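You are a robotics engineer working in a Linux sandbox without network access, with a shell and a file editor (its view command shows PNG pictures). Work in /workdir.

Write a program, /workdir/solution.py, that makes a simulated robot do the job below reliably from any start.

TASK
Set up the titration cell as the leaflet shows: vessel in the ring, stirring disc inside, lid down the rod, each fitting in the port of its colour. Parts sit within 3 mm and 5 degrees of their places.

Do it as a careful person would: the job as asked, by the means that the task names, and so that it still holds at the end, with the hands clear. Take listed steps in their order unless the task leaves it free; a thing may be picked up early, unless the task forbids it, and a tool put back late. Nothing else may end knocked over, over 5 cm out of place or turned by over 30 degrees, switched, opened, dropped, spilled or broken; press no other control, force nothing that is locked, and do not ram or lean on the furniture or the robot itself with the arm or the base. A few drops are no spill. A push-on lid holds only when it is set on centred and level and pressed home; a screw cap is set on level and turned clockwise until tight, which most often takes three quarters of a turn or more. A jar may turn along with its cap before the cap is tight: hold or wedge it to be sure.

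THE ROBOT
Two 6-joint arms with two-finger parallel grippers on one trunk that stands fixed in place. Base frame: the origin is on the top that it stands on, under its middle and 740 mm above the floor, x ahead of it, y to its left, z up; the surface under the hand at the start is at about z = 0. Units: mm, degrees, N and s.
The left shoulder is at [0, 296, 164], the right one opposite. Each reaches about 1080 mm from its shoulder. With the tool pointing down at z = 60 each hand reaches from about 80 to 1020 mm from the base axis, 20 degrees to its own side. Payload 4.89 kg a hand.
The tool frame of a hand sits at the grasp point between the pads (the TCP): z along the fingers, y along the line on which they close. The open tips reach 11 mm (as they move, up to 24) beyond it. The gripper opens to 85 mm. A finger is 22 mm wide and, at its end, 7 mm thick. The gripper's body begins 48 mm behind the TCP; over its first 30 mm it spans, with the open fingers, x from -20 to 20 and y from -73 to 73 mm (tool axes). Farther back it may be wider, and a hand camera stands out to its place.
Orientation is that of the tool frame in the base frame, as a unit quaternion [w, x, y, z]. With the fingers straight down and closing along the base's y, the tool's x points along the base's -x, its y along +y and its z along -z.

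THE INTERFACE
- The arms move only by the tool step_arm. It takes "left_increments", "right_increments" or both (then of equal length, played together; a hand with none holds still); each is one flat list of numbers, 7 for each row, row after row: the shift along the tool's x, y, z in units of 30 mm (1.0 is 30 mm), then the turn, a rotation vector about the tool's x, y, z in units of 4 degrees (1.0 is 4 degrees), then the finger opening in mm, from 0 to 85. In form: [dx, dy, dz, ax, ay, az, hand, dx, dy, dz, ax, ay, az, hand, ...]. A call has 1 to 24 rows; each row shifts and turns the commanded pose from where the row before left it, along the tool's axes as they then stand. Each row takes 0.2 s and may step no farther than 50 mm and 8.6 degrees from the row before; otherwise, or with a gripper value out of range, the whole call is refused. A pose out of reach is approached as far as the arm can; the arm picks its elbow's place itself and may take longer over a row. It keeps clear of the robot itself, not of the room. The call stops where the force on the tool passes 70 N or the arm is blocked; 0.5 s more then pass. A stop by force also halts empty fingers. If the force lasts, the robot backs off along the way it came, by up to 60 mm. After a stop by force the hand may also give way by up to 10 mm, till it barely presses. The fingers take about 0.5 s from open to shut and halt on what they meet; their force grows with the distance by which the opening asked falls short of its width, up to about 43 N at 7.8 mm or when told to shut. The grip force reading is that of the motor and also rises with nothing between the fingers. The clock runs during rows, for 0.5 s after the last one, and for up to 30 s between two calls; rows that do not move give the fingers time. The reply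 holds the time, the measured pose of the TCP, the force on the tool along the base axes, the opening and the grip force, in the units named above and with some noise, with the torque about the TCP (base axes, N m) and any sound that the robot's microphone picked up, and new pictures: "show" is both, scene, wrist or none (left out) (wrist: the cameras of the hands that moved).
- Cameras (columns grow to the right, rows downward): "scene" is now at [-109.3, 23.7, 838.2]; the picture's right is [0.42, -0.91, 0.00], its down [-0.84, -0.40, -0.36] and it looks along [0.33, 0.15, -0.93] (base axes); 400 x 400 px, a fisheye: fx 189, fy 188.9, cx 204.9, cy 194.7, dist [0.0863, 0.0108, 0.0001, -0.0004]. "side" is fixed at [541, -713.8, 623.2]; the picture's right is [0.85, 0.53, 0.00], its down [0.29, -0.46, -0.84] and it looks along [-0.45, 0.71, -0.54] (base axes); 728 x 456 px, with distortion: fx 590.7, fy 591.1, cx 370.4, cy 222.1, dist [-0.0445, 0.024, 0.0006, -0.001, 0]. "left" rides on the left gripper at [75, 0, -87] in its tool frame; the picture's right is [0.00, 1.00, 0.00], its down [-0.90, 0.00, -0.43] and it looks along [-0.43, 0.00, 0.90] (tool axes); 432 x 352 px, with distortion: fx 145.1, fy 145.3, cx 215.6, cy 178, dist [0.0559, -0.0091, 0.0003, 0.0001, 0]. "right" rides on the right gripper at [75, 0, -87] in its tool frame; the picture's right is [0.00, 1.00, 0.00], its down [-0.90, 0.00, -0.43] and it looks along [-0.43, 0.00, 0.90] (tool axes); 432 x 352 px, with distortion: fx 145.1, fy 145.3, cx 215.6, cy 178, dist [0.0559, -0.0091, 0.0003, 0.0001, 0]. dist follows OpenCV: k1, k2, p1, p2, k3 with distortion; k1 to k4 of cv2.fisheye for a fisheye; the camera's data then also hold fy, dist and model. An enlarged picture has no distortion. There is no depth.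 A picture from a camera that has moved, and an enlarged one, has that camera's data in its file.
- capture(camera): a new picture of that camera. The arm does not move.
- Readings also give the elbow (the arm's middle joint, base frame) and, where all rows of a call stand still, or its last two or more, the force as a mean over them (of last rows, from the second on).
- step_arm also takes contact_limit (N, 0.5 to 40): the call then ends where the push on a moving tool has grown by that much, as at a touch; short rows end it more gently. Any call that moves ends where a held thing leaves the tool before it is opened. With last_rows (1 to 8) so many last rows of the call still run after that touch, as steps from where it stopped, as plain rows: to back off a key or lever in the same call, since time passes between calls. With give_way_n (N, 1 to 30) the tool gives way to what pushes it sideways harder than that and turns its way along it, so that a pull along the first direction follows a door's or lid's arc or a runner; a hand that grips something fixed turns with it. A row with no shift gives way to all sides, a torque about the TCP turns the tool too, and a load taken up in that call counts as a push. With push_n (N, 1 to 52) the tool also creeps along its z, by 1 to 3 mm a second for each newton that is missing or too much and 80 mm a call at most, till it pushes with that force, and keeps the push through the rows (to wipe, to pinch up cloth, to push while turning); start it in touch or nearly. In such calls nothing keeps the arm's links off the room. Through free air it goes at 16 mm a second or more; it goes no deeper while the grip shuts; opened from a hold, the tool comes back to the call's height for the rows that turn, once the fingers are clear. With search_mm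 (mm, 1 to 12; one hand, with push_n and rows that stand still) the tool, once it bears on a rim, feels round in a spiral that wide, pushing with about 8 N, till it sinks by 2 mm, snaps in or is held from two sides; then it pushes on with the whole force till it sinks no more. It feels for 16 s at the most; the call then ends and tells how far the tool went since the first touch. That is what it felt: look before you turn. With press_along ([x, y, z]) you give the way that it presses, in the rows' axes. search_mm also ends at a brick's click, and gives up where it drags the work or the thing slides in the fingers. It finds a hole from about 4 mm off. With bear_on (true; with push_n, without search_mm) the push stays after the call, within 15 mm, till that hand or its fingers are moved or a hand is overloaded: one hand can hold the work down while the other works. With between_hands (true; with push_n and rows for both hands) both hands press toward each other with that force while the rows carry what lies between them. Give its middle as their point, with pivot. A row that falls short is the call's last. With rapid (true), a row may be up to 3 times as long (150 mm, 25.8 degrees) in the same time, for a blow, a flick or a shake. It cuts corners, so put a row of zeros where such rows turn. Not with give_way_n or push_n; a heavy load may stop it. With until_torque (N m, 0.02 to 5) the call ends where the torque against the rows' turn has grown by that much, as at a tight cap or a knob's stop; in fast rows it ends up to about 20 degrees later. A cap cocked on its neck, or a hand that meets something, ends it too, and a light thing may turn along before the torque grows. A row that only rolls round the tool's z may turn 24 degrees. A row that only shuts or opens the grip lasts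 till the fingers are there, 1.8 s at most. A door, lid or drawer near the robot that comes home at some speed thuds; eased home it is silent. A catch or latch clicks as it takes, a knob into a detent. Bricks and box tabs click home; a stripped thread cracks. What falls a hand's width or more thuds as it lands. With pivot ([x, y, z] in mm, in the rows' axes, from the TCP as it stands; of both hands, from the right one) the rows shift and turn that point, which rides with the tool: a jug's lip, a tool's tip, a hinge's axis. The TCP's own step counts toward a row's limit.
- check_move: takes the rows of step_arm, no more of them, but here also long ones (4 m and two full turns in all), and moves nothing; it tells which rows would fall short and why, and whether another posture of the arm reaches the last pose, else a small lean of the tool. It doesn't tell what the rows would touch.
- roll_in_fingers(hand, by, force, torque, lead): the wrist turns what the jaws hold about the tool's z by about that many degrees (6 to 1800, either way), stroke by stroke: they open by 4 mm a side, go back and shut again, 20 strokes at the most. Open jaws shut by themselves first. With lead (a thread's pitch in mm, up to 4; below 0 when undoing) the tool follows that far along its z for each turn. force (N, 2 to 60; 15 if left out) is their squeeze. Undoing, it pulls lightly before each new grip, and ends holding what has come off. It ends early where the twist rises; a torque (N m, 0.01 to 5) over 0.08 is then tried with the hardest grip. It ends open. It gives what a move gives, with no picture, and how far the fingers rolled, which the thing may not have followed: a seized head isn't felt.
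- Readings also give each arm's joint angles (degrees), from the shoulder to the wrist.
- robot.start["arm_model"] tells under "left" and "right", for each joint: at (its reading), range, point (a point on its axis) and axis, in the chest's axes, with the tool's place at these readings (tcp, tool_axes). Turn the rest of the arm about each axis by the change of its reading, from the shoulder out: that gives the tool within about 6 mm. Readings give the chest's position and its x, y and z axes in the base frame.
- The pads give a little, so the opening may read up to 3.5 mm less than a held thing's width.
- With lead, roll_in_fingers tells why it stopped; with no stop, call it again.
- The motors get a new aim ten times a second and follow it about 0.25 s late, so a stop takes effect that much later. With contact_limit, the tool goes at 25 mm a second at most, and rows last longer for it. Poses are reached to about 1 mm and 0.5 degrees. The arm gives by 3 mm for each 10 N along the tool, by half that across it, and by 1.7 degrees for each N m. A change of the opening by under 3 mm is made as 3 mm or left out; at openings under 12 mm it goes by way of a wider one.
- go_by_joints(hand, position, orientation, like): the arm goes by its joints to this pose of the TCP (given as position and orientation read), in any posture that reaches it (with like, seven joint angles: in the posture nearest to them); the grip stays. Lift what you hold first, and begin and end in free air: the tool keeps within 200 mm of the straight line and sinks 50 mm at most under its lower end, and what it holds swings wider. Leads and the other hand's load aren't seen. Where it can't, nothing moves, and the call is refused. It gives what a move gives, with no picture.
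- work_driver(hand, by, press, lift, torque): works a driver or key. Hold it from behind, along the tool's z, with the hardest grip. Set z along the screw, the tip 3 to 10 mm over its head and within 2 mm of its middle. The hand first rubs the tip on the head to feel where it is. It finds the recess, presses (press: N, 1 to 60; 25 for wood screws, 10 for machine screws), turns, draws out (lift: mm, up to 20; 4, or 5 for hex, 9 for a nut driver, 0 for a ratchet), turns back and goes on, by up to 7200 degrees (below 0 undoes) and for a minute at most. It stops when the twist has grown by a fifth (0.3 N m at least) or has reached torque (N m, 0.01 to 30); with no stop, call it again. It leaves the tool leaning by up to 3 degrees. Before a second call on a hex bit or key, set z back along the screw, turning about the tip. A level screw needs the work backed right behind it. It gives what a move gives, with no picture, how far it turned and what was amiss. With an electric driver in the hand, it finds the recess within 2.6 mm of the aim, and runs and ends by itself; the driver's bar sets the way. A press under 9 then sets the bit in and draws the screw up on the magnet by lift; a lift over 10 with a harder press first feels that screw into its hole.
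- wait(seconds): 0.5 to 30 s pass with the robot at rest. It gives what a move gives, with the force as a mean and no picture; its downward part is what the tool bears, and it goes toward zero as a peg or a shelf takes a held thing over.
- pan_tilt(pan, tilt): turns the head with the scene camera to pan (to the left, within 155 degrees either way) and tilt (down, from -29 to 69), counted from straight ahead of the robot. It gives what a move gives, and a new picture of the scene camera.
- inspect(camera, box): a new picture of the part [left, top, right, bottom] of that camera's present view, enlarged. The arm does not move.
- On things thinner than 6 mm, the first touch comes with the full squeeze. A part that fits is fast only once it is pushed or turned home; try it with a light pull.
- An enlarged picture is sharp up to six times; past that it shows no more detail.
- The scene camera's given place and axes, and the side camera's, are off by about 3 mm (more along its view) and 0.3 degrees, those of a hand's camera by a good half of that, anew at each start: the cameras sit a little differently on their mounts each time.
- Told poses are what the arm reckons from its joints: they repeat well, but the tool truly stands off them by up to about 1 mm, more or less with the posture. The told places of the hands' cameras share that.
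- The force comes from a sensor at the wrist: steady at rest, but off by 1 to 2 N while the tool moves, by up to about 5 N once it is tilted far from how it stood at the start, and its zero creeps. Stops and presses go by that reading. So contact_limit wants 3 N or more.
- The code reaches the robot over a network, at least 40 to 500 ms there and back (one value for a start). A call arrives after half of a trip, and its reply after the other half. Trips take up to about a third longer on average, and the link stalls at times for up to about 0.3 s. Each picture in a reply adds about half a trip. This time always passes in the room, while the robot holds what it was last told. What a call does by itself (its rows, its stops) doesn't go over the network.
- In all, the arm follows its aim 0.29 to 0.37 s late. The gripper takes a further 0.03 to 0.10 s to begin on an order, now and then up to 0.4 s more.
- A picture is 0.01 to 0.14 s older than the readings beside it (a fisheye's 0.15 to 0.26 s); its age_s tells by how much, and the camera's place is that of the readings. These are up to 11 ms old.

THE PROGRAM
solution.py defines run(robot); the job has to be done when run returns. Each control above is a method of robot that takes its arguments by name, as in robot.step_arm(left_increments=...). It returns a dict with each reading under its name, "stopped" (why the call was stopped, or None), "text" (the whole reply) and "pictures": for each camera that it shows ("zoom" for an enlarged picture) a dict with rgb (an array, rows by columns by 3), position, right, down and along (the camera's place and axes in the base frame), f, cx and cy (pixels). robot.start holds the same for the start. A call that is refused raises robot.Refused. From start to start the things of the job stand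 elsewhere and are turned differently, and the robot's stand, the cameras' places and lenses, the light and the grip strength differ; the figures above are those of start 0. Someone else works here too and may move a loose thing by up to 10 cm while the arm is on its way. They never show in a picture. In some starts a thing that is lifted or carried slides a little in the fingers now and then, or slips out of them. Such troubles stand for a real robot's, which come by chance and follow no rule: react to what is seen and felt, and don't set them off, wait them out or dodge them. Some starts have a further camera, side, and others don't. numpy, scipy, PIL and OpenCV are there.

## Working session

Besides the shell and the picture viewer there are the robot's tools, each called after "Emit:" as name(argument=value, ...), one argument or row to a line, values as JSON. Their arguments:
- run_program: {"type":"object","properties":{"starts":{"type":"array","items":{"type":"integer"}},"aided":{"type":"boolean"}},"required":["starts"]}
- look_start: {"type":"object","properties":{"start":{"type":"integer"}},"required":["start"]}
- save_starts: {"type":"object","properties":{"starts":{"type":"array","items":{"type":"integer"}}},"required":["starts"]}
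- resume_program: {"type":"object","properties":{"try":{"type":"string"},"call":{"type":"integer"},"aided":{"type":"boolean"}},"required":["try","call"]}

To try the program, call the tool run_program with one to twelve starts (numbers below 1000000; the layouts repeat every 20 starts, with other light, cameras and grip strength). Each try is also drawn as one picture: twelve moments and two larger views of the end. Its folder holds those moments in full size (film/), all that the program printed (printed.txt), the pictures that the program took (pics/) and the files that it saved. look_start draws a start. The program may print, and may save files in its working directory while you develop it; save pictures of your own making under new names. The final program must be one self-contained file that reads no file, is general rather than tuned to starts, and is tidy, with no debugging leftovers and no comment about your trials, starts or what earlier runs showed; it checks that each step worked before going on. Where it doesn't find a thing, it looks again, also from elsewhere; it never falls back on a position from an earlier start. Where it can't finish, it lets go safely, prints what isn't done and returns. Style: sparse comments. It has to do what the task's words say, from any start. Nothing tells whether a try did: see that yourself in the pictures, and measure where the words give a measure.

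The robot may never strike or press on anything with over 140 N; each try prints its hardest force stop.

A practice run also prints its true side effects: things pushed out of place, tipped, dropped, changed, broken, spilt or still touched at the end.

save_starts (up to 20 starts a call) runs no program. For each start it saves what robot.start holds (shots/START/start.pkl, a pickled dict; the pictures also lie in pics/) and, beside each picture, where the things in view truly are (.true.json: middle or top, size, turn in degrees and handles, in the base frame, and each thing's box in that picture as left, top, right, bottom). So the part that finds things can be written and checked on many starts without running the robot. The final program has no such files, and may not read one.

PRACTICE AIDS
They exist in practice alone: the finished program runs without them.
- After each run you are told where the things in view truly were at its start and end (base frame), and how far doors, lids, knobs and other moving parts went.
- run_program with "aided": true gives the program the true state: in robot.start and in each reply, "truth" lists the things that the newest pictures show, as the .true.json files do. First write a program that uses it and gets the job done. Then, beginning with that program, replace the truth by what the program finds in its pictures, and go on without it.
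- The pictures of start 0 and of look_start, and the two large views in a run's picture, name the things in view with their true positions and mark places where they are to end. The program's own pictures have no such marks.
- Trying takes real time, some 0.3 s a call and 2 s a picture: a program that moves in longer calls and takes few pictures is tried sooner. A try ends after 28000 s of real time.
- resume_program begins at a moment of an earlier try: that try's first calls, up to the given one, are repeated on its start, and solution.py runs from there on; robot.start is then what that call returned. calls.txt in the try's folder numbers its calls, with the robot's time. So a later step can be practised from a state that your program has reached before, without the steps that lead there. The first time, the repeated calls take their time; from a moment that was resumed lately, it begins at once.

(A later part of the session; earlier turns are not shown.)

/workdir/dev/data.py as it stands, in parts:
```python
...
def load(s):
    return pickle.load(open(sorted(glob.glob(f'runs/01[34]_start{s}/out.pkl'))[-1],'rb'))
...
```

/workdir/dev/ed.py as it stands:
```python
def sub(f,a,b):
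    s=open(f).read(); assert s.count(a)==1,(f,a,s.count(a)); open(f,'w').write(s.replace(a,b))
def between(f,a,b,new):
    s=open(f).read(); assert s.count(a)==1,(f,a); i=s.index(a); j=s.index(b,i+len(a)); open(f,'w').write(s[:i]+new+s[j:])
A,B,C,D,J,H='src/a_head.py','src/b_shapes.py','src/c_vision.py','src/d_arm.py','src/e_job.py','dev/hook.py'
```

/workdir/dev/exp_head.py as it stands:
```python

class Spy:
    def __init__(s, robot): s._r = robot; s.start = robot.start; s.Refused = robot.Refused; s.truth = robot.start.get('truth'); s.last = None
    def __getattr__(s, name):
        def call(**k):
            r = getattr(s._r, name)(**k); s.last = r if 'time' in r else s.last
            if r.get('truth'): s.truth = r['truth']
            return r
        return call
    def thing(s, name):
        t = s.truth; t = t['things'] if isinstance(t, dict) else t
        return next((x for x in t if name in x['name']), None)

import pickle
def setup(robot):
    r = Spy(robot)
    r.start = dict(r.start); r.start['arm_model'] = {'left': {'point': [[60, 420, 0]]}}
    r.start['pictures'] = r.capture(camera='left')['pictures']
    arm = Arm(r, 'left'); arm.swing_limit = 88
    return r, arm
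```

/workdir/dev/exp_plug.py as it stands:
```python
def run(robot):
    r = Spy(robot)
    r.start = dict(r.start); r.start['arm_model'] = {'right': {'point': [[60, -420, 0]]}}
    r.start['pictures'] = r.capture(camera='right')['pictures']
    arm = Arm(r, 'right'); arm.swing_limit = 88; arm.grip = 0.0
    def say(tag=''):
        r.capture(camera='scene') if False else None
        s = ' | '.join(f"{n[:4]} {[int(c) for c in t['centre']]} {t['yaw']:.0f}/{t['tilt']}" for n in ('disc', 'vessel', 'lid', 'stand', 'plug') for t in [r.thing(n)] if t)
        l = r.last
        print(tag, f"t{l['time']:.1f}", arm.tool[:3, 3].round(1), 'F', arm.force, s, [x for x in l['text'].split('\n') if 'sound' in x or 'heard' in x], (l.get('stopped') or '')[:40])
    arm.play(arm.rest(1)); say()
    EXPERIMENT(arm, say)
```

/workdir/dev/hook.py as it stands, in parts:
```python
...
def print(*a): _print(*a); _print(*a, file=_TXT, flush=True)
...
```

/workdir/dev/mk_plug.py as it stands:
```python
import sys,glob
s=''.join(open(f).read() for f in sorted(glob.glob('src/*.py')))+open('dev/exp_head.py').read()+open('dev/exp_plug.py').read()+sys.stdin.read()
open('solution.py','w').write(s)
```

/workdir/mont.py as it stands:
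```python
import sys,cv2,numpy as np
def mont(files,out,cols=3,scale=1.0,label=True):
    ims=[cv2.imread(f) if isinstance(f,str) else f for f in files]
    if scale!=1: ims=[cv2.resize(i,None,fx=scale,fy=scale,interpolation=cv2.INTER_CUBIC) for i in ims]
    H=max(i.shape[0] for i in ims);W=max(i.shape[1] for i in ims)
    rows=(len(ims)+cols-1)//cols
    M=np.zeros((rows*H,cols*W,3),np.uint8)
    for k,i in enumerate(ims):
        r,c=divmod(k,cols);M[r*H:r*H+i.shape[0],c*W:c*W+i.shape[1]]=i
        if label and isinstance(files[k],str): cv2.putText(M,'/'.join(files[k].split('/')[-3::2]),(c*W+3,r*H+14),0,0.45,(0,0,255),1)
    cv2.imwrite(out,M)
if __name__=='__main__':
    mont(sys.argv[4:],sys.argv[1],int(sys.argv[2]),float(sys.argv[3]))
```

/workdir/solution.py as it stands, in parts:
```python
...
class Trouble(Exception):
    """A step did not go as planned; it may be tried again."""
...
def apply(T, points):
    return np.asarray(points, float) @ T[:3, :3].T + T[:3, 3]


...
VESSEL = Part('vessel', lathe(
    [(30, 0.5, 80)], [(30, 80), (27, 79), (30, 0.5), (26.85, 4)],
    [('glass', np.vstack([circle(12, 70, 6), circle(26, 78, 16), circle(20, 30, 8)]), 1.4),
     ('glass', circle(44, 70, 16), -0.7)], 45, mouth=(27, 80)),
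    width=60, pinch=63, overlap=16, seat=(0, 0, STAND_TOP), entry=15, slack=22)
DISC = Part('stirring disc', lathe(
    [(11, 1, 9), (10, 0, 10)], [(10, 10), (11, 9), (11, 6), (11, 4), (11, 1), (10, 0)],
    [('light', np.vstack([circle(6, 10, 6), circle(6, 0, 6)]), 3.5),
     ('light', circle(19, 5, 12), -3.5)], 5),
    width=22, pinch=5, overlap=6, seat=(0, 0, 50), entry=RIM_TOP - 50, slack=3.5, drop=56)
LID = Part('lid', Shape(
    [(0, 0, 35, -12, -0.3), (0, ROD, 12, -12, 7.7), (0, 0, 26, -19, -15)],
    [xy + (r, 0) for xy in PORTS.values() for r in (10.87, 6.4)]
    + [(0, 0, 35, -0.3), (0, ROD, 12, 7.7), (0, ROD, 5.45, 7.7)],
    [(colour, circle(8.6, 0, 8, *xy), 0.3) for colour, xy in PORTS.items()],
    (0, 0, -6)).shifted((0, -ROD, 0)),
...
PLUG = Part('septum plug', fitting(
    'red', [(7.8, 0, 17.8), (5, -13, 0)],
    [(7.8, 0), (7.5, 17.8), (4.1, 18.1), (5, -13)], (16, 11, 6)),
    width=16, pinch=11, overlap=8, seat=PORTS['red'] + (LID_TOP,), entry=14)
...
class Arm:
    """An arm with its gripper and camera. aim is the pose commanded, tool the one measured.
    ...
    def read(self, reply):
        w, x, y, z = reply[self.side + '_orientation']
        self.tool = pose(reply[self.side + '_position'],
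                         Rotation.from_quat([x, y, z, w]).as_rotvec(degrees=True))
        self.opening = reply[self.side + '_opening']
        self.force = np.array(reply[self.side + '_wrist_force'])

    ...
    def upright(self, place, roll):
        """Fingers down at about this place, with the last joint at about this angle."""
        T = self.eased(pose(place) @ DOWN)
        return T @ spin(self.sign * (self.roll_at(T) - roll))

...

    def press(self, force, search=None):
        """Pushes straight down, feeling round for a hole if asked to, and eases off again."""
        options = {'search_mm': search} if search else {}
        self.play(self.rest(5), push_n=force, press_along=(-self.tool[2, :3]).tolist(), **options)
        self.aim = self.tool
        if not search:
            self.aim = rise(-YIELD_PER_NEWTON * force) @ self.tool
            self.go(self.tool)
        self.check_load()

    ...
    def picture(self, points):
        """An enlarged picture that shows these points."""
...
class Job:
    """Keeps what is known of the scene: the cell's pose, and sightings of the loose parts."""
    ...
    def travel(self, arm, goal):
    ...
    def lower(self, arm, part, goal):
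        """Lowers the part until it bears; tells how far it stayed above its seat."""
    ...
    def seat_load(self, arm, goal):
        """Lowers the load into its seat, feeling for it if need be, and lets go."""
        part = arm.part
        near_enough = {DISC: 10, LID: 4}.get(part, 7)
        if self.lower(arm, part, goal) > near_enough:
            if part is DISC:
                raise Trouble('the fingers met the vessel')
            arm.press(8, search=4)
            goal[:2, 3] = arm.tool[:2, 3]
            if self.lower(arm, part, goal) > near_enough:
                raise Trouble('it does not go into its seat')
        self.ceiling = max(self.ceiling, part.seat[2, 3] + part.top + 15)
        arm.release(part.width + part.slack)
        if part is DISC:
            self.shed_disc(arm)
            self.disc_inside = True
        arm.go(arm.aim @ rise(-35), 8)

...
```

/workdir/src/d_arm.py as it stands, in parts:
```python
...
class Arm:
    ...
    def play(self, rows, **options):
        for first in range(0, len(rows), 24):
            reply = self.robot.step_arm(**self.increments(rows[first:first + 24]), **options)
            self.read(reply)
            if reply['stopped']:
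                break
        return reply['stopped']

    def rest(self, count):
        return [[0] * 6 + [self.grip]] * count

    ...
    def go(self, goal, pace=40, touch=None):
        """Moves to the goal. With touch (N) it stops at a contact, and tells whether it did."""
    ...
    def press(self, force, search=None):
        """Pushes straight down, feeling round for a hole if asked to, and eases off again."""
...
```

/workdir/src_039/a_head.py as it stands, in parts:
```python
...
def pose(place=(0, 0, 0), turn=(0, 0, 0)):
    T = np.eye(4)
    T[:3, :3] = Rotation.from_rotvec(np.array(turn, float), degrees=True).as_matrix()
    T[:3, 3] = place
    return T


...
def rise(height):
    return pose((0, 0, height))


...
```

```bash
cd /workdir && head -9 runs/051_start60/printed.txt | cut -c1-220
```

```text
 t383.9 [261.4 -33.2 185.9] F [-0.5  0.3  1.3] disc [274, -48, 55] 66/180 | vess [273, -47, 86] -125/0 | lid [295, -50, 133] -96/0 | stan [287, -49, 80] -96/0 | plug [262, -33, 160] 8/0 [] 
 t385.3 [261.4 -33.3 179.5] F [-0.4  0.3  0.8] disc [274, -48, 55] 66/180 | vess [273, -47, 86] -125/0 | lid [295, -50, 133] -96/0 | stan [287, -49, 80] -96/0 | plug [262, -33, 154] 8/0 [] 
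0 t386.9 [261.4 -33.4 178.7] F [0.  1.  1.1] disc [274, -48, 55] 66/180 | vess [273, -47, 86] -125/0 | lid [295, -50, 133] -96/0 | stan [287, -49, 80] -96/0 | plug [262, -33, 153] 8/0 [] 
1 t388.5 [261.2 -33.2 177.6] F [-1.1  0.9  1.4] disc [263, -52, 55] 77/180 | vess [272, -48, 86] -129/0 | lid [294, -50, 133] -97/0 | stan [287, -49, 80] -95/0 | plug [262, -33, 152] 8/1 [] 
2 t390.1 [261.6 -33.1 177.3] F [-1.7  0.   3.7] disc [263, -52, 55] 77/180 | vess [273, -48, 86] -129/0 | lid [295, -50, 133] -97/0 | stan [287, -49, 80] -95/0 | plug [262, -33, 151] 8/1 [] 
3 t391.7 [261.6 -33.1 177.3] F [-2.1 -0.3  6.2] disc [263, -52, 55] 77/180 | vess [273, -48, 86] -129/0 | lid [295, -50, 133] -97/0 | stan [287, -49, 80] -95/0 | plug [262, -33, 151] 8/1 [] 
4 t393.2 [261.6 -33.1 176.6] F [-1.9 -0.3  6. ] disc [263, -52, 55] 77/180 | vess [273, -48, 86] -129/0 | lid [295, -50, 133] -97/0 | stan [287, -49, 80] -95/0 | plug [263, -33, 151] 8/1 [] 
5 t394.8 [261.7 -33.  176.2] F [-2.1 -0.8  7.9] disc [263, -52, 55] 77/180 | vess [273, -48, 86] -129/0 | lid [295, -50, 133] -97/0 | stan [287, -49, 80] -95/0 | plug [263, -32, 150] 8/1 [] 
6 t396.4 [261.8 -32.9 176.2] F [-2.6 -1.2 11.2] disc [263, -52, 55] 77/180 | vess [273, -47, 86] -129/0 | lid [295, -49, 133] -97/0 | stan [287, -49, 80] -95/0 | plug [263, -32, 150] 8/1 [] 
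```

```bash
cd /workdir && python dev/mk_plug.py <<'EOF'
def EXPERIMENT(arm, say):
    base = arm.aim @ rise(6)
    for dx, dy in [(0.5,0.5),(1,0),(0,1),(1,1),(-0.5,0.5),(0.5,-0.5),(0,0),(-1,0),(0,-1)]:
        T = pose((dx,dy,0)) @ base
        arm.go(T, 2); 
        for i in range(12):
            arm.play([[0,0,0.3/30,0,0,0,0]] + arm.rest(1))
            if i in (3,7,11): say(f'{dx,dy} {i}')
        arm.aim = T @ rise(3.6)
        arm.go(T @ rise(-2), 1); say('back')
EOF
```

```text
(no output)
```

Emit:
resume_program(
  try="044_start60",
  call=209,
  aided=true,
)

```text
start 60: the program ran to its end; ended at 568 s after 128 calls; force stops 0; side effects: tc plug is still touched; picture: runs/052_start60/film.png
truly, at the start (base frame, mm): titration stand middle [287.0, -49.0, 80.0], turned -96.0 degrees; titration vessel middle [302.0, 262.0, 48.0], turned -74.0 degrees; stirring disc middle [234.0, 328.0, 11.0], turned 167.0 degrees; cell lid middle [272.0, 139.0, 22.0], turned 152.0 degrees; septum plug middle [275.0, -266.0, 76.0], turned -76.0 degrees; dosing tip middle [254.0, -185.0, 61.0], turned -76.0 degrees; platinum electrode middle [285.0, -307.0, 69.0], turned -76.0 degrees; drying tube middle [264.0, -226.0, 102.0], turned -76.0 degrees; titration cell leaflet middle [546.0, 41.0, 133.0], turned -89.0 degrees; lens wipe box middle [590.0, -510.0, 35.0], turned -97.0 degrees; fitting holder middle [265.0, -247.0, 37.0], turned -76.0 degrees; cell parts holder middle [246.0, 212.0, 4.0], turned -98.0 degrees
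truly, at the end (base frame, mm): titration stand middle [287.0, -49.0, 80.0], turned -96.0 degrees; titration vessel middle [273.0, -48.0, 86.0], turned -128.0 degrees; stirring disc middle [273.0, -48.0, 55.0], turned 64.0 degrees; cell lid middle [294.0, -50.0, 133.0], turned -96.0 degrees; septum plug middle [262.0, -34.0, 156.0], turned 8.0 degrees; dosing tip middle [254.0, -185.0, 61.0], turned -76.0 degrees; platinum electrode middle [285.0, -307.0, 69.0], turned -76.0 degrees; drying tube middle [264.0, -226.0, 102.0], turned -76.0 degrees; fitting holder middle [265.0, -247.0, 37.0], turned -76.0 degrees; titration cell leaflet middle [546.0, 41.0, 133.0], turned -89.0 degrees; cell parts holder middle [246.0, 212.0, 4.0], turned -98.0 degrees
8, 55] 65/180 | vess [273, -47, 86] -127/0 | lid [294, -50, 133] -97/0 | stan [287, -49, 80] -96/0 | plug [263, -33, 155] 8/1 [] 
(0, 0) 3 t513.3 [261.5 -33.1 178.5] F [-0.5  0.7  2. ] disc [273, -48, 55] 65/180 | vess [273, -47, 86] -127/0 | lid [294, -50, 133] -97/0 | stan [287, -49, 80] -96/0 | plug [262, -32, 152] 8/1 [] 
(0, 0) 7 t518.8 [261.3 -32.9 178.3] F [-0.6  0.7  3.8] disc [273, -48, 55] 65/180 | vess [273, -47, 86] -127/0 | lid [294, -50, 133] -97/0 | stan [287, -49, 80] -96/0 | plug [262, -32, 152] 8/1 [] 
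(0, 0) 11 t524.3 [261.4 -32.8 178.3] F [-1.  -0.1  6.7] disc [273, -48, 55] 64/180 | vess [273, -47, 86] -127/0 | lid [294, -49, 133] -97/0 | stan [287, -49, 80] -96/0 | plug [262, -32, 152] 8/1 [] 
back t526.7 [261.6 -33.2 181.1] F [-0.2  0.4  0.3] disc [273, -48, 55] 64/180 | vess [273, -47, 86] -127/0 | lid [294, -50, 134] -97/2 | stan [287, -49, 80] -96/0 | plug [262, -33, 155] 8/1 [] 
(-1, 0) 3 t533.8 [260.6 -33.3 178.6] F [-0.2  1.5  0.3] disc [273, -48, 55] 64/180 | vess [272, -47, 86] -127/0 | lid [293, -50, 133] -96/0 | stan [287, -49, 80] -96/0 | plug [262, -33, 153] 8/1 [] 
(-1, 0) 7 t539.3 [260.6 -33.2 178.3] F [-0.6  1.3  4.5] disc [273, -48, 55] 64/180 | vess [272, -47, 86] -127/0 | lid [293, -49, 133] -96/0 | stan [287, -49, 80] -96/0 | plug [262, -33, 152] 8/1 [] 
(-1, 0) 11 t544.7 [260.7 -33.1 178.2] F [-0.3  1.1  6.8] disc [273, -48, 55] 64/180 | vess [273, -47, 86] -127/0 | lid [293, -49, 133] -96/0 | stan [287, -49, 80] -96/0 | plug [262, -33, 152] 8/1 [] 
back t547.1 [261.1 -33.5 181.2] F [ 0.7  0.1 -0.5] disc [273, -48, 55] 64/180 | vess [272, -47, 86] -127/0 | lid [294, -50, 134] -96/2 | stan [287, -49, 80] -96/0 | plug [262, -33, 155] 8/1 [] 
(0, -1) 3 t554.2 [261.  -34.4 178.6] F [-0.3  1.1  0.9] disc [273, -48, 55] 64/180 | vess [272, -48, 86] -127/0 | lid [294, -50, 133] -96/0 | stan [287, -49, 80] -96/0 | plug [262, -34, 153] 8/1 [] 
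(0, -1) 7 t559.7 [261.1 -34.4 178.6] F [-0.7  0.7  3.1] disc [273, -48, 55] 64/180 | vess [272, -48, 86] -127/0 | lid [294, -50, 133] -96/0 | stan [287, -49, 80] -96/0 | plug [262, -34, 152] 8/1 [] 
(0, -1) 11 t565.1 [261.2 -34.2 178.5] F [-0.8  0.   5.7] disc [273, -48, 55] 64/180 | vess [273, -48, 86] -128/0 | lid [294, -50, 133] -96/0 | stan [287, -49, 80] -96/0 | plug [262, -34, 152] 8/1 [] 
back t567.5 [261.4 -34.3 181.7] F [0.3 0.3 0.6] disc [273, -48, 55] 64/180 | vess [273, -48, 86] -128/0 | lid [294, -50, 133] -96/0 | stan [287, -49, 80] -96/0 | plug [262, -34, 156] 8/1 []
```

```bash
cd /workdir && cat $(ls -d runs/*/ | tail -1)printed.txt | cut -c1-220
```

```text
 t383.9 [261.4 -33.2 185.9] F [-0.6  0.6  0.9] disc [274, -48, 55] 66/180 | vess [273, -47, 86] -125/0 | lid [295, -50, 133] -96/0 | stan [287, -49, 80] -96/0 | plug [262, -33, 160] 8/0 [] 
(0.5, 0.5) 3 t391.3 [262.2 -32.8 178.9] F [-1.  -0.1  2.9] disc [274, -48, 55] 66/180 | vess [273, -47, 86] -125/0 | lid [295, -50, 133] -96/0 | stan [287, -49, 80] -96/0 | plug [263, -32, 153] 8/0 [] 
(0.5, 0.5) 7 t396.8 [262.2 -32.9 178.7] F [-1.  -0.1  3.1] disc [274, -48, 55] 66/180 | vess [273, -47, 86] -125/0 | lid [295, -50, 133] -97/0 | stan [287, -49, 80] -96/0 | plug [263, -32, 153] 8/0 [] 
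(0.5, 0.5) 11 t402.4 [262.2 -32.8 178.6] F [-2.  -0.8  8.7] disc [274, -48, 55] 66/180 | vess [273, -47, 86] -125/0 | lid [295, -50, 133] -97/0 | stan [287, -49, 80] -96/0 | plug [263, -32, 153] 8/0 [] 
back t404.8 [262.1 -32.7 181.3] F [-0.4  0.3  0.4] disc [274, -48, 55] 66/180 | vess [273, -47, 86] -125/0 | lid [294, -50, 133] -97/0 | stan [287, -49, 80] -96/0 | plug [263, -32, 155] 8/0 [] 
(1, 0) 3 t411.6 [262.9 -33.  179.2] F [-1.4  0.4  3.3] disc [274, -48, 55] 66/180 | vess [273, -47, 86] -125/0 | lid [295, -50, 133] -97/0 | stan [287, -49, 80] -96/0 | plug [264, -32, 153] 8/0 [] 
(1, 0) 7 t417.0 [262.5 -33.1 178.7] F [-1.9  0.2  3.2] disc [274, -48, 55] 66/180 | vess [273, -47, 86] -125/0 | lid [295, -50, 133] -97/0 | stan [287, -49, 80] -96/0 | plug [264, -32, 153] 8/0 [] 
(1, 0) 11 t422.5 [262.5 -33.  178.6] F [-1.7 -0.1  9.1] disc [274, -48, 55] 66/180 | vess [273, -47, 86] -126/0 | lid [295, -49, 133] -97/0 | stan [287, -49, 80] -96/0 | plug [264, -32, 153] 8/0 [] 
back t424.9 [262.4 -33.1 181.3] F [-0.4  1.2  0.7] disc [274, -48, 55] 66/180 | vess [273, -47, 86] -126/0 | lid [294, -50, 133] -97/0 | stan [287, -49, 80] -96/0 | plug [263, -32, 155] 8/0 [] 
(0, 1) 3 t431.9 [261.7 -32.1 178.9] F [-1.2  0.3  0.6] disc [274, -48, 55] 66/180 | vess [273, -47, 86] -126/0 | lid [294, -50, 133] -97/0 | stan [287, -49, 80] -96/0 | plug [263, -32, 153] 8/0 [] 
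(0, 1) 7 t437.4 [261.7 -32.2 178.6] F [-0.9  0.   4.1] disc [274, -48, 55] 66/180 | vess [273, -47, 86] -126/0 | lid [294, -49, 133] -97/0 | stan [287, -49, 80] -96/0 | plug [263, -32, 152] 8/0 [] 
(0, 1) 11 t442.8 [261.7 -32.1 178.6] F [-1.  -0.4  6.5] disc [274, -48, 55] 66/180 | vess [273, -47, 86] -126/0 | lid [294, -49, 133] -97/0 | stan [287, -49, 80] -96/0 | plug [263, -32, 152] 8/0 [] 
back t445.2 [261.7 -32.5 181.1] F [-1.   0.5 -0.7] disc [274, -48, 55] 65/180 | vess [273, -47, 86] -126/0 | lid [294, -49, 134] -97/2 | stan [287, -49, 80] -96/0 | plug [263, -32, 155] 8/0 [] 
(1, 1) 3 t452.0 [262.2 -32.1 178.9] F [-1.3  0.5  1.8] disc [274, -48, 55] 65/180 | vess [273, -47, 86] -126/0 | lid [295, -49, 133] -97/0 | stan [287, -49, 80] -96/0 | plug [263, -32, 153] 8/0 [] 
(1, 1) 7 t457.5 [262.5 -32.  178.9] F [-3.4  0.7  4.2] disc [274, -48, 55] 65/180 | vess [273, -47, 86] -126/0 | lid [295, -49, 133] -97/0 | stan [287, -49, 80] -96/0 | plug [263, -31, 153] 8/1 [] 
(1, 1) 11 t463.0 [262.3 -31.9 178.8] F [-2.4 -0.4  8.8] disc [274, -48, 55] 65/180 | vess [273, -47, 86] -126/0 | lid [295, -49, 133] -97/0 | stan [287, -49, 80] -96/0 | plug [263, -31, 153] 8/0 [] 
back t465.4 [262.6 -32.  180.5] F [-2.9  1.  -0.6] disc [273, -48, 55] 65/180 | vess [273, -47, 86] -126/0 | lid [294, -49, 134] -97/2 | stan [287, -49, 80] -96/0 | plug [263, -31, 155] 8/1 [] 
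(-0.5, 0.5) 3 t472.4 [260.9 -32.7 178.9] F [-0.6  0.9 -0.1] disc [273, -48, 55] 65/180 | vess [273, -47, 86] -126/0 | lid [294, -49, 133] -97/0 | stan [287, -49, 80] -96/0 | plug [262, -32, 153] 8/0 [] 
(-0.5, 0.5) 7 t478.0 [260.9 -32.7 178.8] F [-0.6  1.1  3.3] disc [273, -48, 55] 65/180 | vess [273, -47, 86] -126/0 | lid [294, -49, 133] -97/0 | stan [287, -49, 80] -96/0 | plug [262, -32, 153] 8/0 [] 
(-0.5, 0.5) 11 t483.4 [260.9 -32.6 178.7] F [-0.6  0.8  5.9] disc [273, -48, 55] 65/180 | vess [273, -47, 86] -126/0 | lid [294, -49, 133] -97/0 | stan [287, -49, 80] -96/0 | plug [262, -32, 153] 8/0 [] 
back t485.9 [260.9 -32.7 181.7] F [-0.5  0.8 -0.2] disc [273, -48, 55] 65/180 | vess [273, -47, 86] -126/0 | lid [294, -50, 133] -97/0 | stan [287, -49, 80] -96/0 | plug [262, -32, 156] 8/1 [] 
(0.5, -0.5) 3 t493.0 [262.  -33.9 178.5] F [-0.9  0.7  0.7] disc [273, -48, 55] 65/180 | vess [273, -47, 86] -126/0 | lid [294, -50, 133] -97/0 | stan [287, -49, 80] -96/0 | plug [263, -33, 153] 8/1 [] 
(0.5, -0.5) 7 t498.5 [262.1 -33.8 178.5] F [-0.7  0.2  3.1] disc [273, -48, 55] 65/180 | vess [273, -47, 86] -126/0 | lid [294, -50, 133] -97/0 | stan [287, -49, 80] -96/0 | plug [263, -33, 153] 8/1 [] 
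(0.5, -0.5) 11 t503.9 [262.2 -33.7 178.4] F [-1.4 -0.5  8.4] disc [273, -48, 55] 65/180 | vess [273, -47, 86] -126/0 | lid [294, -49, 133] -97/0 | stan [287, -49, 80] -96/0 | plug [263, -33, 153] 8/1 [] 
back t506.5 [262.2 -33.6 181. ] F [-0.4  0.6  0.4] disc [273, -48, 55] 65/180 | vess [273, -47, 86] -127/0 | lid [294, -50, 133] -97/0 | stan [287, -49, 80] -96/0 | plug [263, -33, 155] 8/1 [] 
(0, 0) 3 t513.3 [261.5 -33.1 178.5] F [-0.5  0.7  2. ] disc [273, -48, 55] 65/180 | vess [273, -47, 86] -127/0 | lid [294, -50, 133] -97/0 | stan [287, -49, 80] -96/0 | plug [262, -32, 152] 8/1 [] 
(0, 0) 7 t518.8 [261.3 -32.9 178.3] F [-0.6  0.7  3.8] disc [273, -48, 55] 65/180 | vess [273, -47, 86] -127/0 | lid [294, -50, 133] -97/0 | stan [287, -49, 80] -96/0 | plug [262, -32, 152] 8/1 [] 
(0, 0) 11 t524.3 [261.4 -32.8 178.3] F [-1.  -0.1  6.7] disc [273, -48, 55] 64/180 | vess [273, -47, 86] -127/0 | lid [294, -49, 133] -97/0 | stan [287, -49, 80] -96/0 | plug [262, -32, 152] 8/1 [] 
back t526.7 [261.6 -33.2 181.1] F [-0.2  0.4  0.3] disc [273, -48, 55] 64/180 | vess [273, -47, 86] -127/0 | lid [294, -50, 134] -97/2 | stan [287, -49, 80] -96/0 | plug [262, -33, 155] 8/1 [] 
(-1, 0) 3 t533.8 [260.6 -33.3 178.6] F [-0.2  1.5  0.3] disc [273, -48, 55] 64/180 | vess [272, -47, 86] -127/0 | lid [293, -50, 133] -96/0 | stan [287, -49, 80] -96/0 | plug [262, -33, 153] 8/1 [] 
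(-1, 0) 7 t539.3 [260.6 -33.2 178.3] F [-0.6  1.3  4.5] disc [273, -48, 55] 64/180 | vess [272, -47, 86] -127/0 | lid [293, -49, 133] -96/0 | stan [287, -49, 80] -96/0 | plug [262, -33, 152] 8/1 [] 
(-1, 0) 11 t544.7 [260.7 -33.1 178.2] F [-0.3  1.1  6.8] disc [273, -48, 55] 64/180 | vess [273, -47, 86] -127/0 | lid [293, -49, 133] -96/0 | stan [287, -49, 80] -96/0 | plug [262, -33, 152] 8/1 [] 
back t547.1 [261.1 -33.5 181.2] F [ 0.7  0.1 -0.5] disc [273, -48, 55] 64/180 | vess [272, -47, 86] -127/0 | lid [294, -50, 134] -96/2 | stan [287, -49, 80] -96/0 | plug [262, -33, 155] 8/1 [] 
(0, -1) 3 t554.2 [261.  -34.4 178.6] F [-0.3  1.1  0.9] disc [273, -48, 55] 64/180 | vess [272, -48, 86] -127/0 | lid [294, -50, 133] -96/0 | stan [287, -49, 80] -96/0 | plug [262, -34, 153] 8/1 [] 
(0, -1) 7 t559.7 [261.1 -34.4 178.6] F [-0.7  0.7  3.1] disc [273, -48, 55] 64/180 | vess [272, -48, 86] -127/0 | lid [294, -50, 133] -96/0 | stan [287, -49, 80] -96/0 | plug [262, -34, 152] 8/1 [] 
(0, -1) 11 t565.1 [261.2 -34.2 178.5] F [-0.8  0.   5.7] disc [273, -48, 55] 64/180 | vess [273, -48, 86] -128/0 | lid [294, -50, 133] -96/0 | stan [287, -49, 80] -96/0 | plug [262, -34, 152] 8/1 [] 
back t567.5 [261.4 -34.3 181.7] F [0.3 0.3 0.6] disc [273, -48, 55] 64/180 | vess [273, -48, 86] -128/0 | lid [294, -50, 133] -96/0 | stan [287, -49, 80] -96/0 | plug [262, -34, 156] 8/1 [] 
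```

```bash
cd /workdir && for d in runs/0[0-3]*; do f=$d/log.txt; [ -f $f ] || f=$d/printed.txt; if grep -q "truth" $f 2>/dev/null && grep -q "lower septum plug" $f; then echo "$d: $(sed -n '/lower lid/,$p' $f | grep -E 'truth stirring disc' | cut -c1-70 | tr -s ' ' | tr '\n' ';') || before: $(sed -n '1,/lower lid/p' $f | grep 'truth stirring disc base' | tail -1 | cut -c1-70| tr -s ' ')"; fi; done; grep -h -c "search_mm" runs/044*/log.txt; grep -h -E "lower (drying|dosing|platinum|lid)" runs/044*/log.txt runs/039*/log.txt runs/031*/printed.txt | awk '{for(i=1;i<=NF;i++) if($i=="left") v=$(i+1); if (v>3) print}' | cut -c1-100
```

```text
runs/020_start18: [152 270] truth stirring disc base [355. 4. 55.] -106.0 0; || before: [ 91 159] truth stirring disc base [356. 14. 55.] -106.0 0
runs/022_start18:  || before: [112 180] truth stirring disc base [354. 12. 55.] -139.0 1
runs/022_start2:  || before: [ 89 161] truth stirring disc base [349. -62. 55.] 33.0 0
runs/025_start1:  || before: [ 89 163] truth stirring disc base [333. -92. 55.] -146.0 180
runs/025_start9:  || before: [ 89 151] truth stirring disc base [331. -23. 55.] -28.0 0
runs/030_start0:  || before: [125 194] truth stirring disc base [273. -49. 55.] 47.0 0
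runs/030_start11:  || before: [123 209] truth stirring disc base [233. -5. 55.] 72.0 0
runs/030_start14:  || before: [124 197] truth stirring disc base [183. -5. 55.] 84.0 0
runs/039_start42: [179 283] truth stirring disc base [346. -63. 55.] 31.0 0;[259 394] truth stirring disc base [348. -63. 55.] 32.0 0; || before: [ 90 141] truth stirring disc base [348. -64. 55.] 32.0 0
runs/039_start43:  || before: [ 90 166] truth stirring disc base [341. -44. 55.] -108.0 0
runs/039_start48:  || before: [170 290] truth stirring disc base [335. 62. 55.] 169.0 0
runs/039_start55:  || before: [180 281] truth stirring disc base [409. 123. 56.] -140.0 0
0
0
0
0
0
0
[328   594] lower drying tube left 14.2 xy [-0.1  0.4] F [-0.8, 0.5, 0.1] (0.0s)
[292   446] lower drying tube left 15.1 xy [ 0.3 -0.2] F [0.0, -0.4, 0.1] (0.0s)
[294   441] lower drying tube left 14.6 xy [0.7 0.1] F [-0.2, 0.1, 0.6] (0.0s)
[225   349] lower dosing tip left 16.0 xy [0.6 0.2] F [-0.5, 0.4, 0.2] (0.0s)
[296   463] lower drying tube left 16.5 xy [0.6 0.4] F [-0.2, 0.3, 0.6] (0.0s)
```

```bash
cd /workdir && grep -B8 -A3 "152   270.*truth stirring" runs/020_start18/printed.txt | cut -c1-170; sed -n '/take drying tube/,/release 25 /p' runs/044_start60/log.txt | cut -c1-190; python dev/mk_plug.py <<'EOF'
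def EXPERIMENT(arm, say):
    arm.press(8, search=4); print(arm.robot.last['text']); say()
    print(arm.robot.thing('tube'))
EOF
```

```text
[148   251]   fit#80 sight_load v[46] g0.65 at [355.1  10.3 175.4] tilt 1.7 hd 158.7 moved [-1.1  0.   3.  -0.  -1.7 -0. ]
[149   251]   fit#81 insert v[47] g0.86 at [355.   10.1   0. ] tilt 0.0 hd 159.0 moved [-0.3 -0.5 -0. ]
[149   251]   fit#82 insert v[47] g0.86 at [355.1  10.2   0. ] tilt 0.0 hd 159.0 moved [-0.3 -0.4 -0. ]
[151   257]       truth cell lid HAND [-20.3   0.4   3.8] 159.0 19
[151   257] play stopped in row 17 (left hand): the force on the tool changed by as much as was asked; the commanded pose now l {'contact_limit': 5} at [354.9  10.1 154.8
[151   257] lower lid left 12.9 xy [-0.2 -0.1] F [-0.1, 0.2, -0.7] (0.0s)
[152   270]       truth titration stand base [349. -12.  80.] 158.0 0
[152   270]       truth titration vessel base [354.   0.  86.] -136.0 0
[152   270]       truth stirring disc base [355.   4.  55.] -106.0 0
[152   270]       truth cell lid HAND [-20.8   0.6   4.9] 159.0 15
[153   271] play stopped in row 3 (left hand): the force on the tool changed by as much as was asked; the commanded pose now li {'contact_limit': 5} at [351.6   0.5 150.7
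[153   271] lower lid left 8.8 xy [-0.4 -0.1] F [2.3, -3.3, -0.4] (0.0s)
[313   572] take drying tube opening 16.8 held [  0.3   0.   69.4 -23.2 178.5   0.2] (0.0s)
[317   577]   fit#302 sight_load v[92] g0.53 at [ 263.4 -224.7  217.1] tilt 0.1 hd -0.0 moved [ 0.1 -0.   0.2 -0.   0.1 -0. ]
[317   577]   fit#303 sight_load v[92] g0.53 at [ 263.2 -224.8  217.3] tilt 0.1 hd -0.0 moved [-0.1 -0.   0.4 -0.   0.1 -0. ]
[317   577]   fit#304 sight_load v[92] g0.53 at [ 263.1 -224.8  217.6] tilt 0.0 hd -0.0 moved [-0.3 -0.   0.7 -0.   0.  -0. ]
[321   583]   fit#305 find_cell v[93, 94] g0.85 at [273.3 -47.5   0. ] tilt 0.0 hd -95.7 moved [-0.1  0.1  0. ]
[325   589]   fit#306 sight_load v[95] g0.69 at [284.9 -61.2 160.9] tilt 0.2 hd 69.6 moved [ 0.1 -0.   0.1 -0.   0.  -0. ]
[325   589]   fit#307 sight_load v[95] g0.70 at [284.9 -61.2 161. ] tilt 0.2 hd 69.6 moved [-0.  -0.   0.2 -0.  -0.  -0. ]
[325   589]   fit#308 sight_load v[95] g0.70 at [284.9 -61.2 160.9] tilt 0.2 hd 69.6 moved [ 0.  -0.   0.1 -0.   0.  -0. ]
[326   589]   fit#309 insert v[96] g0.78 at [273.4 -47.4   0. ] tilt 0.0 hd -95.8 moved [0.2 0.1 0. ]
[326   589]   fit#310 insert v[96] g0.78 at [273.4 -47.4   0. ] tilt 0.0 hd -95.8 moved [0.2 0.1 0. ]
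[328   594] play stopped in row 9 (right hand): the force on the tool changed by as muc {'contact_limit': 14} at [284.7 -60.5 221.6] F [-0.8, 0.5, 0.1] (0.0s)
[328   594] lower drying tube left 14.2 xy [-0.1  0.4] F [-0.8, 0.5, 0.1] (0.0s)
[331   616] play stopped in row 3 (right hand): the force on the tool changed by as muc {'contact_limit': 4} at [284.3 -59.7 207.4] F [-0.4, 0.5, 2.0] (0.0s)
[331   616] lower drying tube left -0.0 xy [ 0.2 -0.1] F [-0.4, 0.5, 2.0] (0.0s)
[332   617] release 25 -> 25.2 (0.0s)
```

Emit:
resume_program(
  try="044_start60",
  call=328,
  aided=true,
)

```text
start 60: the program ran to its end; ended at 615 s after 3 calls; force stops 0; side effects: tc dryer is still touched; picture: runs/053_start60/film.png
truly, at the start (base frame, mm): titration stand middle [287.0, -49.0, 80.0], turned -96.0 degrees; titration vessel middle [302.0, 262.0, 48.0], turned -74.0 degrees; stirring disc middle [234.0, 328.0, 11.0], turned 167.0 degrees; cell lid middle [272.0, 139.0, 22.0], turned 152.0 degrees; septum plug middle [275.0, -266.0, 76.0], turned -76.0 degrees; dosing tip middle [254.0, -185.0, 61.0], turned -76.0 degrees; platinum electrode middle [285.0, -307.0, 69.0], turned -76.0 degrees; drying tube middle [264.0, -226.0, 102.0], turned -76.0 degrees; titration cell leaflet middle [546.0, 41.0, 133.0], turned -89.0 degrees; lens wipe box middle [590.0, -510.0, 35.0], turned -97.0 degrees; fitting holder middle [265.0, -247.0, 37.0], turned -76.0 degrees; cell parts holder middle [246.0, 212.0, 4.0], turned -98.0 degrees
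truly, at the end (base frame, mm): titration stand middle [287.0, -49.0, 80.0], turned -96.0 degrees; titration vessel middle [273.0, -49.0, 86.0], turned -124.0 degrees; stirring disc middle [264.0, -53.0, 55.0], turned 85.0 degrees; cell lid middle [295.0, -51.0, 133.0], turned -94.0 degrees; septum plug middle [262.0, -36.0, 140.0], turned 9.0 degrees; dosing tip middle [260.0, -61.0, 125.0], turned -64.0 degrees; platinum electrode middle [287.0, -38.0, 133.0], turned -64.0 degrees; drying tube middle [286.0, -62.0, 166.0], turned -4.0 degrees; fitting holder middle [265.0, -247.0, 37.0], turned -76.0 degrees; titration cell leaflet middle [546.0, 41.0, 133.0], turned -89.0 degrees; cell parts holder middle [246.0, 212.0, 4.0], turned -98.0 degrees
 t596.0 [284.6 -60.5 221.7] F [-0.8  0.5 -0.2] disc [264, -52, 55] 82/180 | vess [273, -48, 86] -126/0 | lid [295, -50, 133] -95/0 | stan [287, -49, 80] -96/0 | plug [263, -34, 140] 8/0 [] 
time: 614.6
left_position: [539.2, 384.8, 451.1]
left_orientation: [0.002, 0.003, 1.0, 0.0]
left_wrist_force: [0.0, 0.3, -0.7]
left_mean force: [-0.14, 0.24, -0.71]
left_ft_torque: [-0.05, 0.01, -0.01]
left_opening: 31.8
left_gripper_force: 0.2
left_joint angles: [-12.0, -2.3, 0.0, 76.9, 74.8, 90.0, -12.3]
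left_elbow: [45.0, 410.2, 589.0]
right_position: [286.3, -60.4, 207.6]
right_orientation: [0.003, -0.669, 0.744, 0.004]
right_wrist_force: [-1.6, 2.6, 7.9]
right_mean force: [-0.96, -0.17, 8.05]
right_ft_torque: [0.09, 0.02, -0.03]
right_opening: 16.8
right_gripper_force: 37.6
right_joint angles: [39.2, -9.0, 0.0, 119.1, 110.3, 89.5, -44.7]
right_elbow: [4.0, -457.1, 584.0]
right joints allow a turn about the tool's z of: [220.0, -130.0]
the right tool went since the first touch: [1.8, 0.3, -0.6]
chest position: [-0.1, 0.1, 164.0]
chest axes: [[1.0, 0.0, 0.0001], [0.0, 1.0, 0.0], [-0.0001, 0.0, 1.0]]
head pan, tilt: [2.8, 61.2]
 t614.6 [286.3 -60.4 207.6] F [-1.6  2.6  7.9] disc [264, -53, 55] 85/180 | vess [273, -49, 86] -124/0 | lid [295, -51, 133] -94/0 | stan [287, -49, 80] -96/0 | plug [262, -36, 140] 9/0 [] 
{'name': 'drying tube', 'centre': [286.0, -62.0, 166.0], 'size': [17.0, 17.0, 88.0], 'yaw': -4.0, 'tilt': 2, 'foot_top_z': [122.0, 211.0]}
```

```bash
cd /workdir && python - <<'EOF'
exec(open('dev/ed.py').read())
between(J,"        near_enough = {DISC","        self.ceiling = max(","""        near_enough = {DISC: 10, LID: 4, PLUG: 10}.get(part, 7)
        searches = [] if part is DISC else [0, 4]
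        while self.lower(arm, part, goal) > near_enough:
            if not searches:
                raise Trouble('it does not go into its seat')
            arm.press(8, searches.pop(0))
            goal[:2, 3] = arm.tool[:2, 3]
""")
sub(D,"def press(self, force, search=None):","def press(self, force, search=0):")
EOF
cat > dev/mk_wall.py <<'EOF'
import pickle,sys,glob
L=pickle.load(open(f'runs/{sys.argv[1]}/log.pkl','rb')); d=[v for v in L['views'] if v['call']<=int(sys.argv[2])][-1]
cell=[f for f in L['fits'] if f['who']=='find_cell' and L['views'][f['views'][-1]]['call']<=int(sys.argv[2])][-1]['T']
s=''.join(open(f).read() for f in sorted(glob.glob('src/*.py')))+open('dev/exp_head.py').read()
s+=f"CORR={d['correction'].tolist()}\nWHITE={d['white'].tolist()}\nCELL={cell.tolist()}\nSIDE={d['side']!r}\n"+'''
import pickle
def run(robot):
    r = Spy(robot)
    r.start = dict(r.start); r.start['arm_model'] = {SIDE: {'point': [[60, 420 if SIDE == 'left' else -420, 0]]}}
    r.start['pictures'] = r.capture(camera=SIDE)['pictures']
    arm = Arm(r, SIDE); arm.swing_limit = 88; arm.grip = 60.0
    arm.correction = np.array(CORR); arm.white = np.array(WHITE, np.float32)
    job = Job.__new__(Job); job.ceiling = 226; job.cell = np.array(CELL); out = []
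    for ceiling, dx, dy in [(175, 0, 150), (175, 0, 190), (175, 0, 230), (175, 0, 280), (226, 0, 230), (226, 0, 280), (226, 0, 330), (175, 80, 200)]:
        job.ceiling = ceiling
        job.travel(arm, arm.upright(job.cell[:3, 3] + (dx + 50, dy * arm.sign, 0), 0))
        p = arm.picture(apply(job.cell, VESSEL.shape.skin + (0, 0, 46)))
        out.append(dict(picture={k: v for k, v in p.items() if k != 'rgb'}, png=cv2.imencode('.png', p['rgb'])[1], correction=arm.correction, white=arm.white, tool=arm.tool, opening=arm.opening, part=None, held=None))
    pickle.dump(dict(views=out, cell=job.cell, disc=r.thing('disc'), vessel=r.thing('vessel')), open('log.pkl', 'wb'))
'''
open('solution.py','w').write(s)
EOF
python dev/mk_wall.py 044_start60 232
```

```text
(no output)
```

Emit:
resume_program(
  try="044_start60",
  call=232,
  aided=true,
)

```text
start 60: the program ran to its end; ended at 454 s after 18 calls; force stops 0; side effects: none; picture: runs/054_start60/film.png
truly, at the start (base frame, mm): titration stand middle [287.0, -49.0, 80.0], turned -96.0 degrees; titration vessel middle [302.0, 262.0, 48.0], turned -74.0 degrees; stirring disc middle [234.0, 328.0, 11.0], turned 167.0 degrees; cell lid middle [272.0, 139.0, 22.0], turned 152.0 degrees; septum plug middle [275.0, -266.0, 76.0], turned -76.0 degrees; dosing tip middle [254.0, -185.0, 61.0], turned -76.0 degrees; platinum electrode middle [285.0, -307.0, 69.0], turned -76.0 degrees; drying tube middle [264.0, -226.0, 102.0], turned -76.0 degrees; titration cell leaflet middle [546.0, 41.0, 133.0], turned -89.0 degrees; lens wipe box middle [590.0, -510.0, 35.0], turned -97.0 degrees; fitting holder middle [265.0, -247.0, 37.0], turned -76.0 degrees; cell parts holder middle [246.0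, 212.0, 4.0], turned -98.0 degrees
truly, at the end (base frame, mm): titration stand middle [287.0, -49.0, 80.0], turned -96.0 degrees; titration vessel middle [273.0, -48.0, 86.0], turned -126.0 degrees; stirring disc middle [264.0, -52.0, 55.0], turned 83.0 degrees; cell lid middle [294.0, -50.0, 133.0], turned -95.0 degrees; dosing tip middle [254.0, -185.0, 61.0], turned -76.0 degrees; platinum electrode middle [285.0, -307.0, 69.0], turned -76.0 degrees; drying tube middle [264.0, -226.0, 102.0], turned -76.0 degrees; fitting holder middle [265.0, -247.0, 37.0], turned -76.0 degrees; titration cell leaflet middle [546.0, 41.0, 133.0], turned -89.0 degrees; lens wipe box middle [590.0, -510.0, 35.0], turned -97.0 degrees
```

```bash
cd /workdir && R=$(ls runs | tail -1); python dev/rv.py $R:v0,v1,v2,v3,v4,v5,v6,v7
```

```text
(no output)
```

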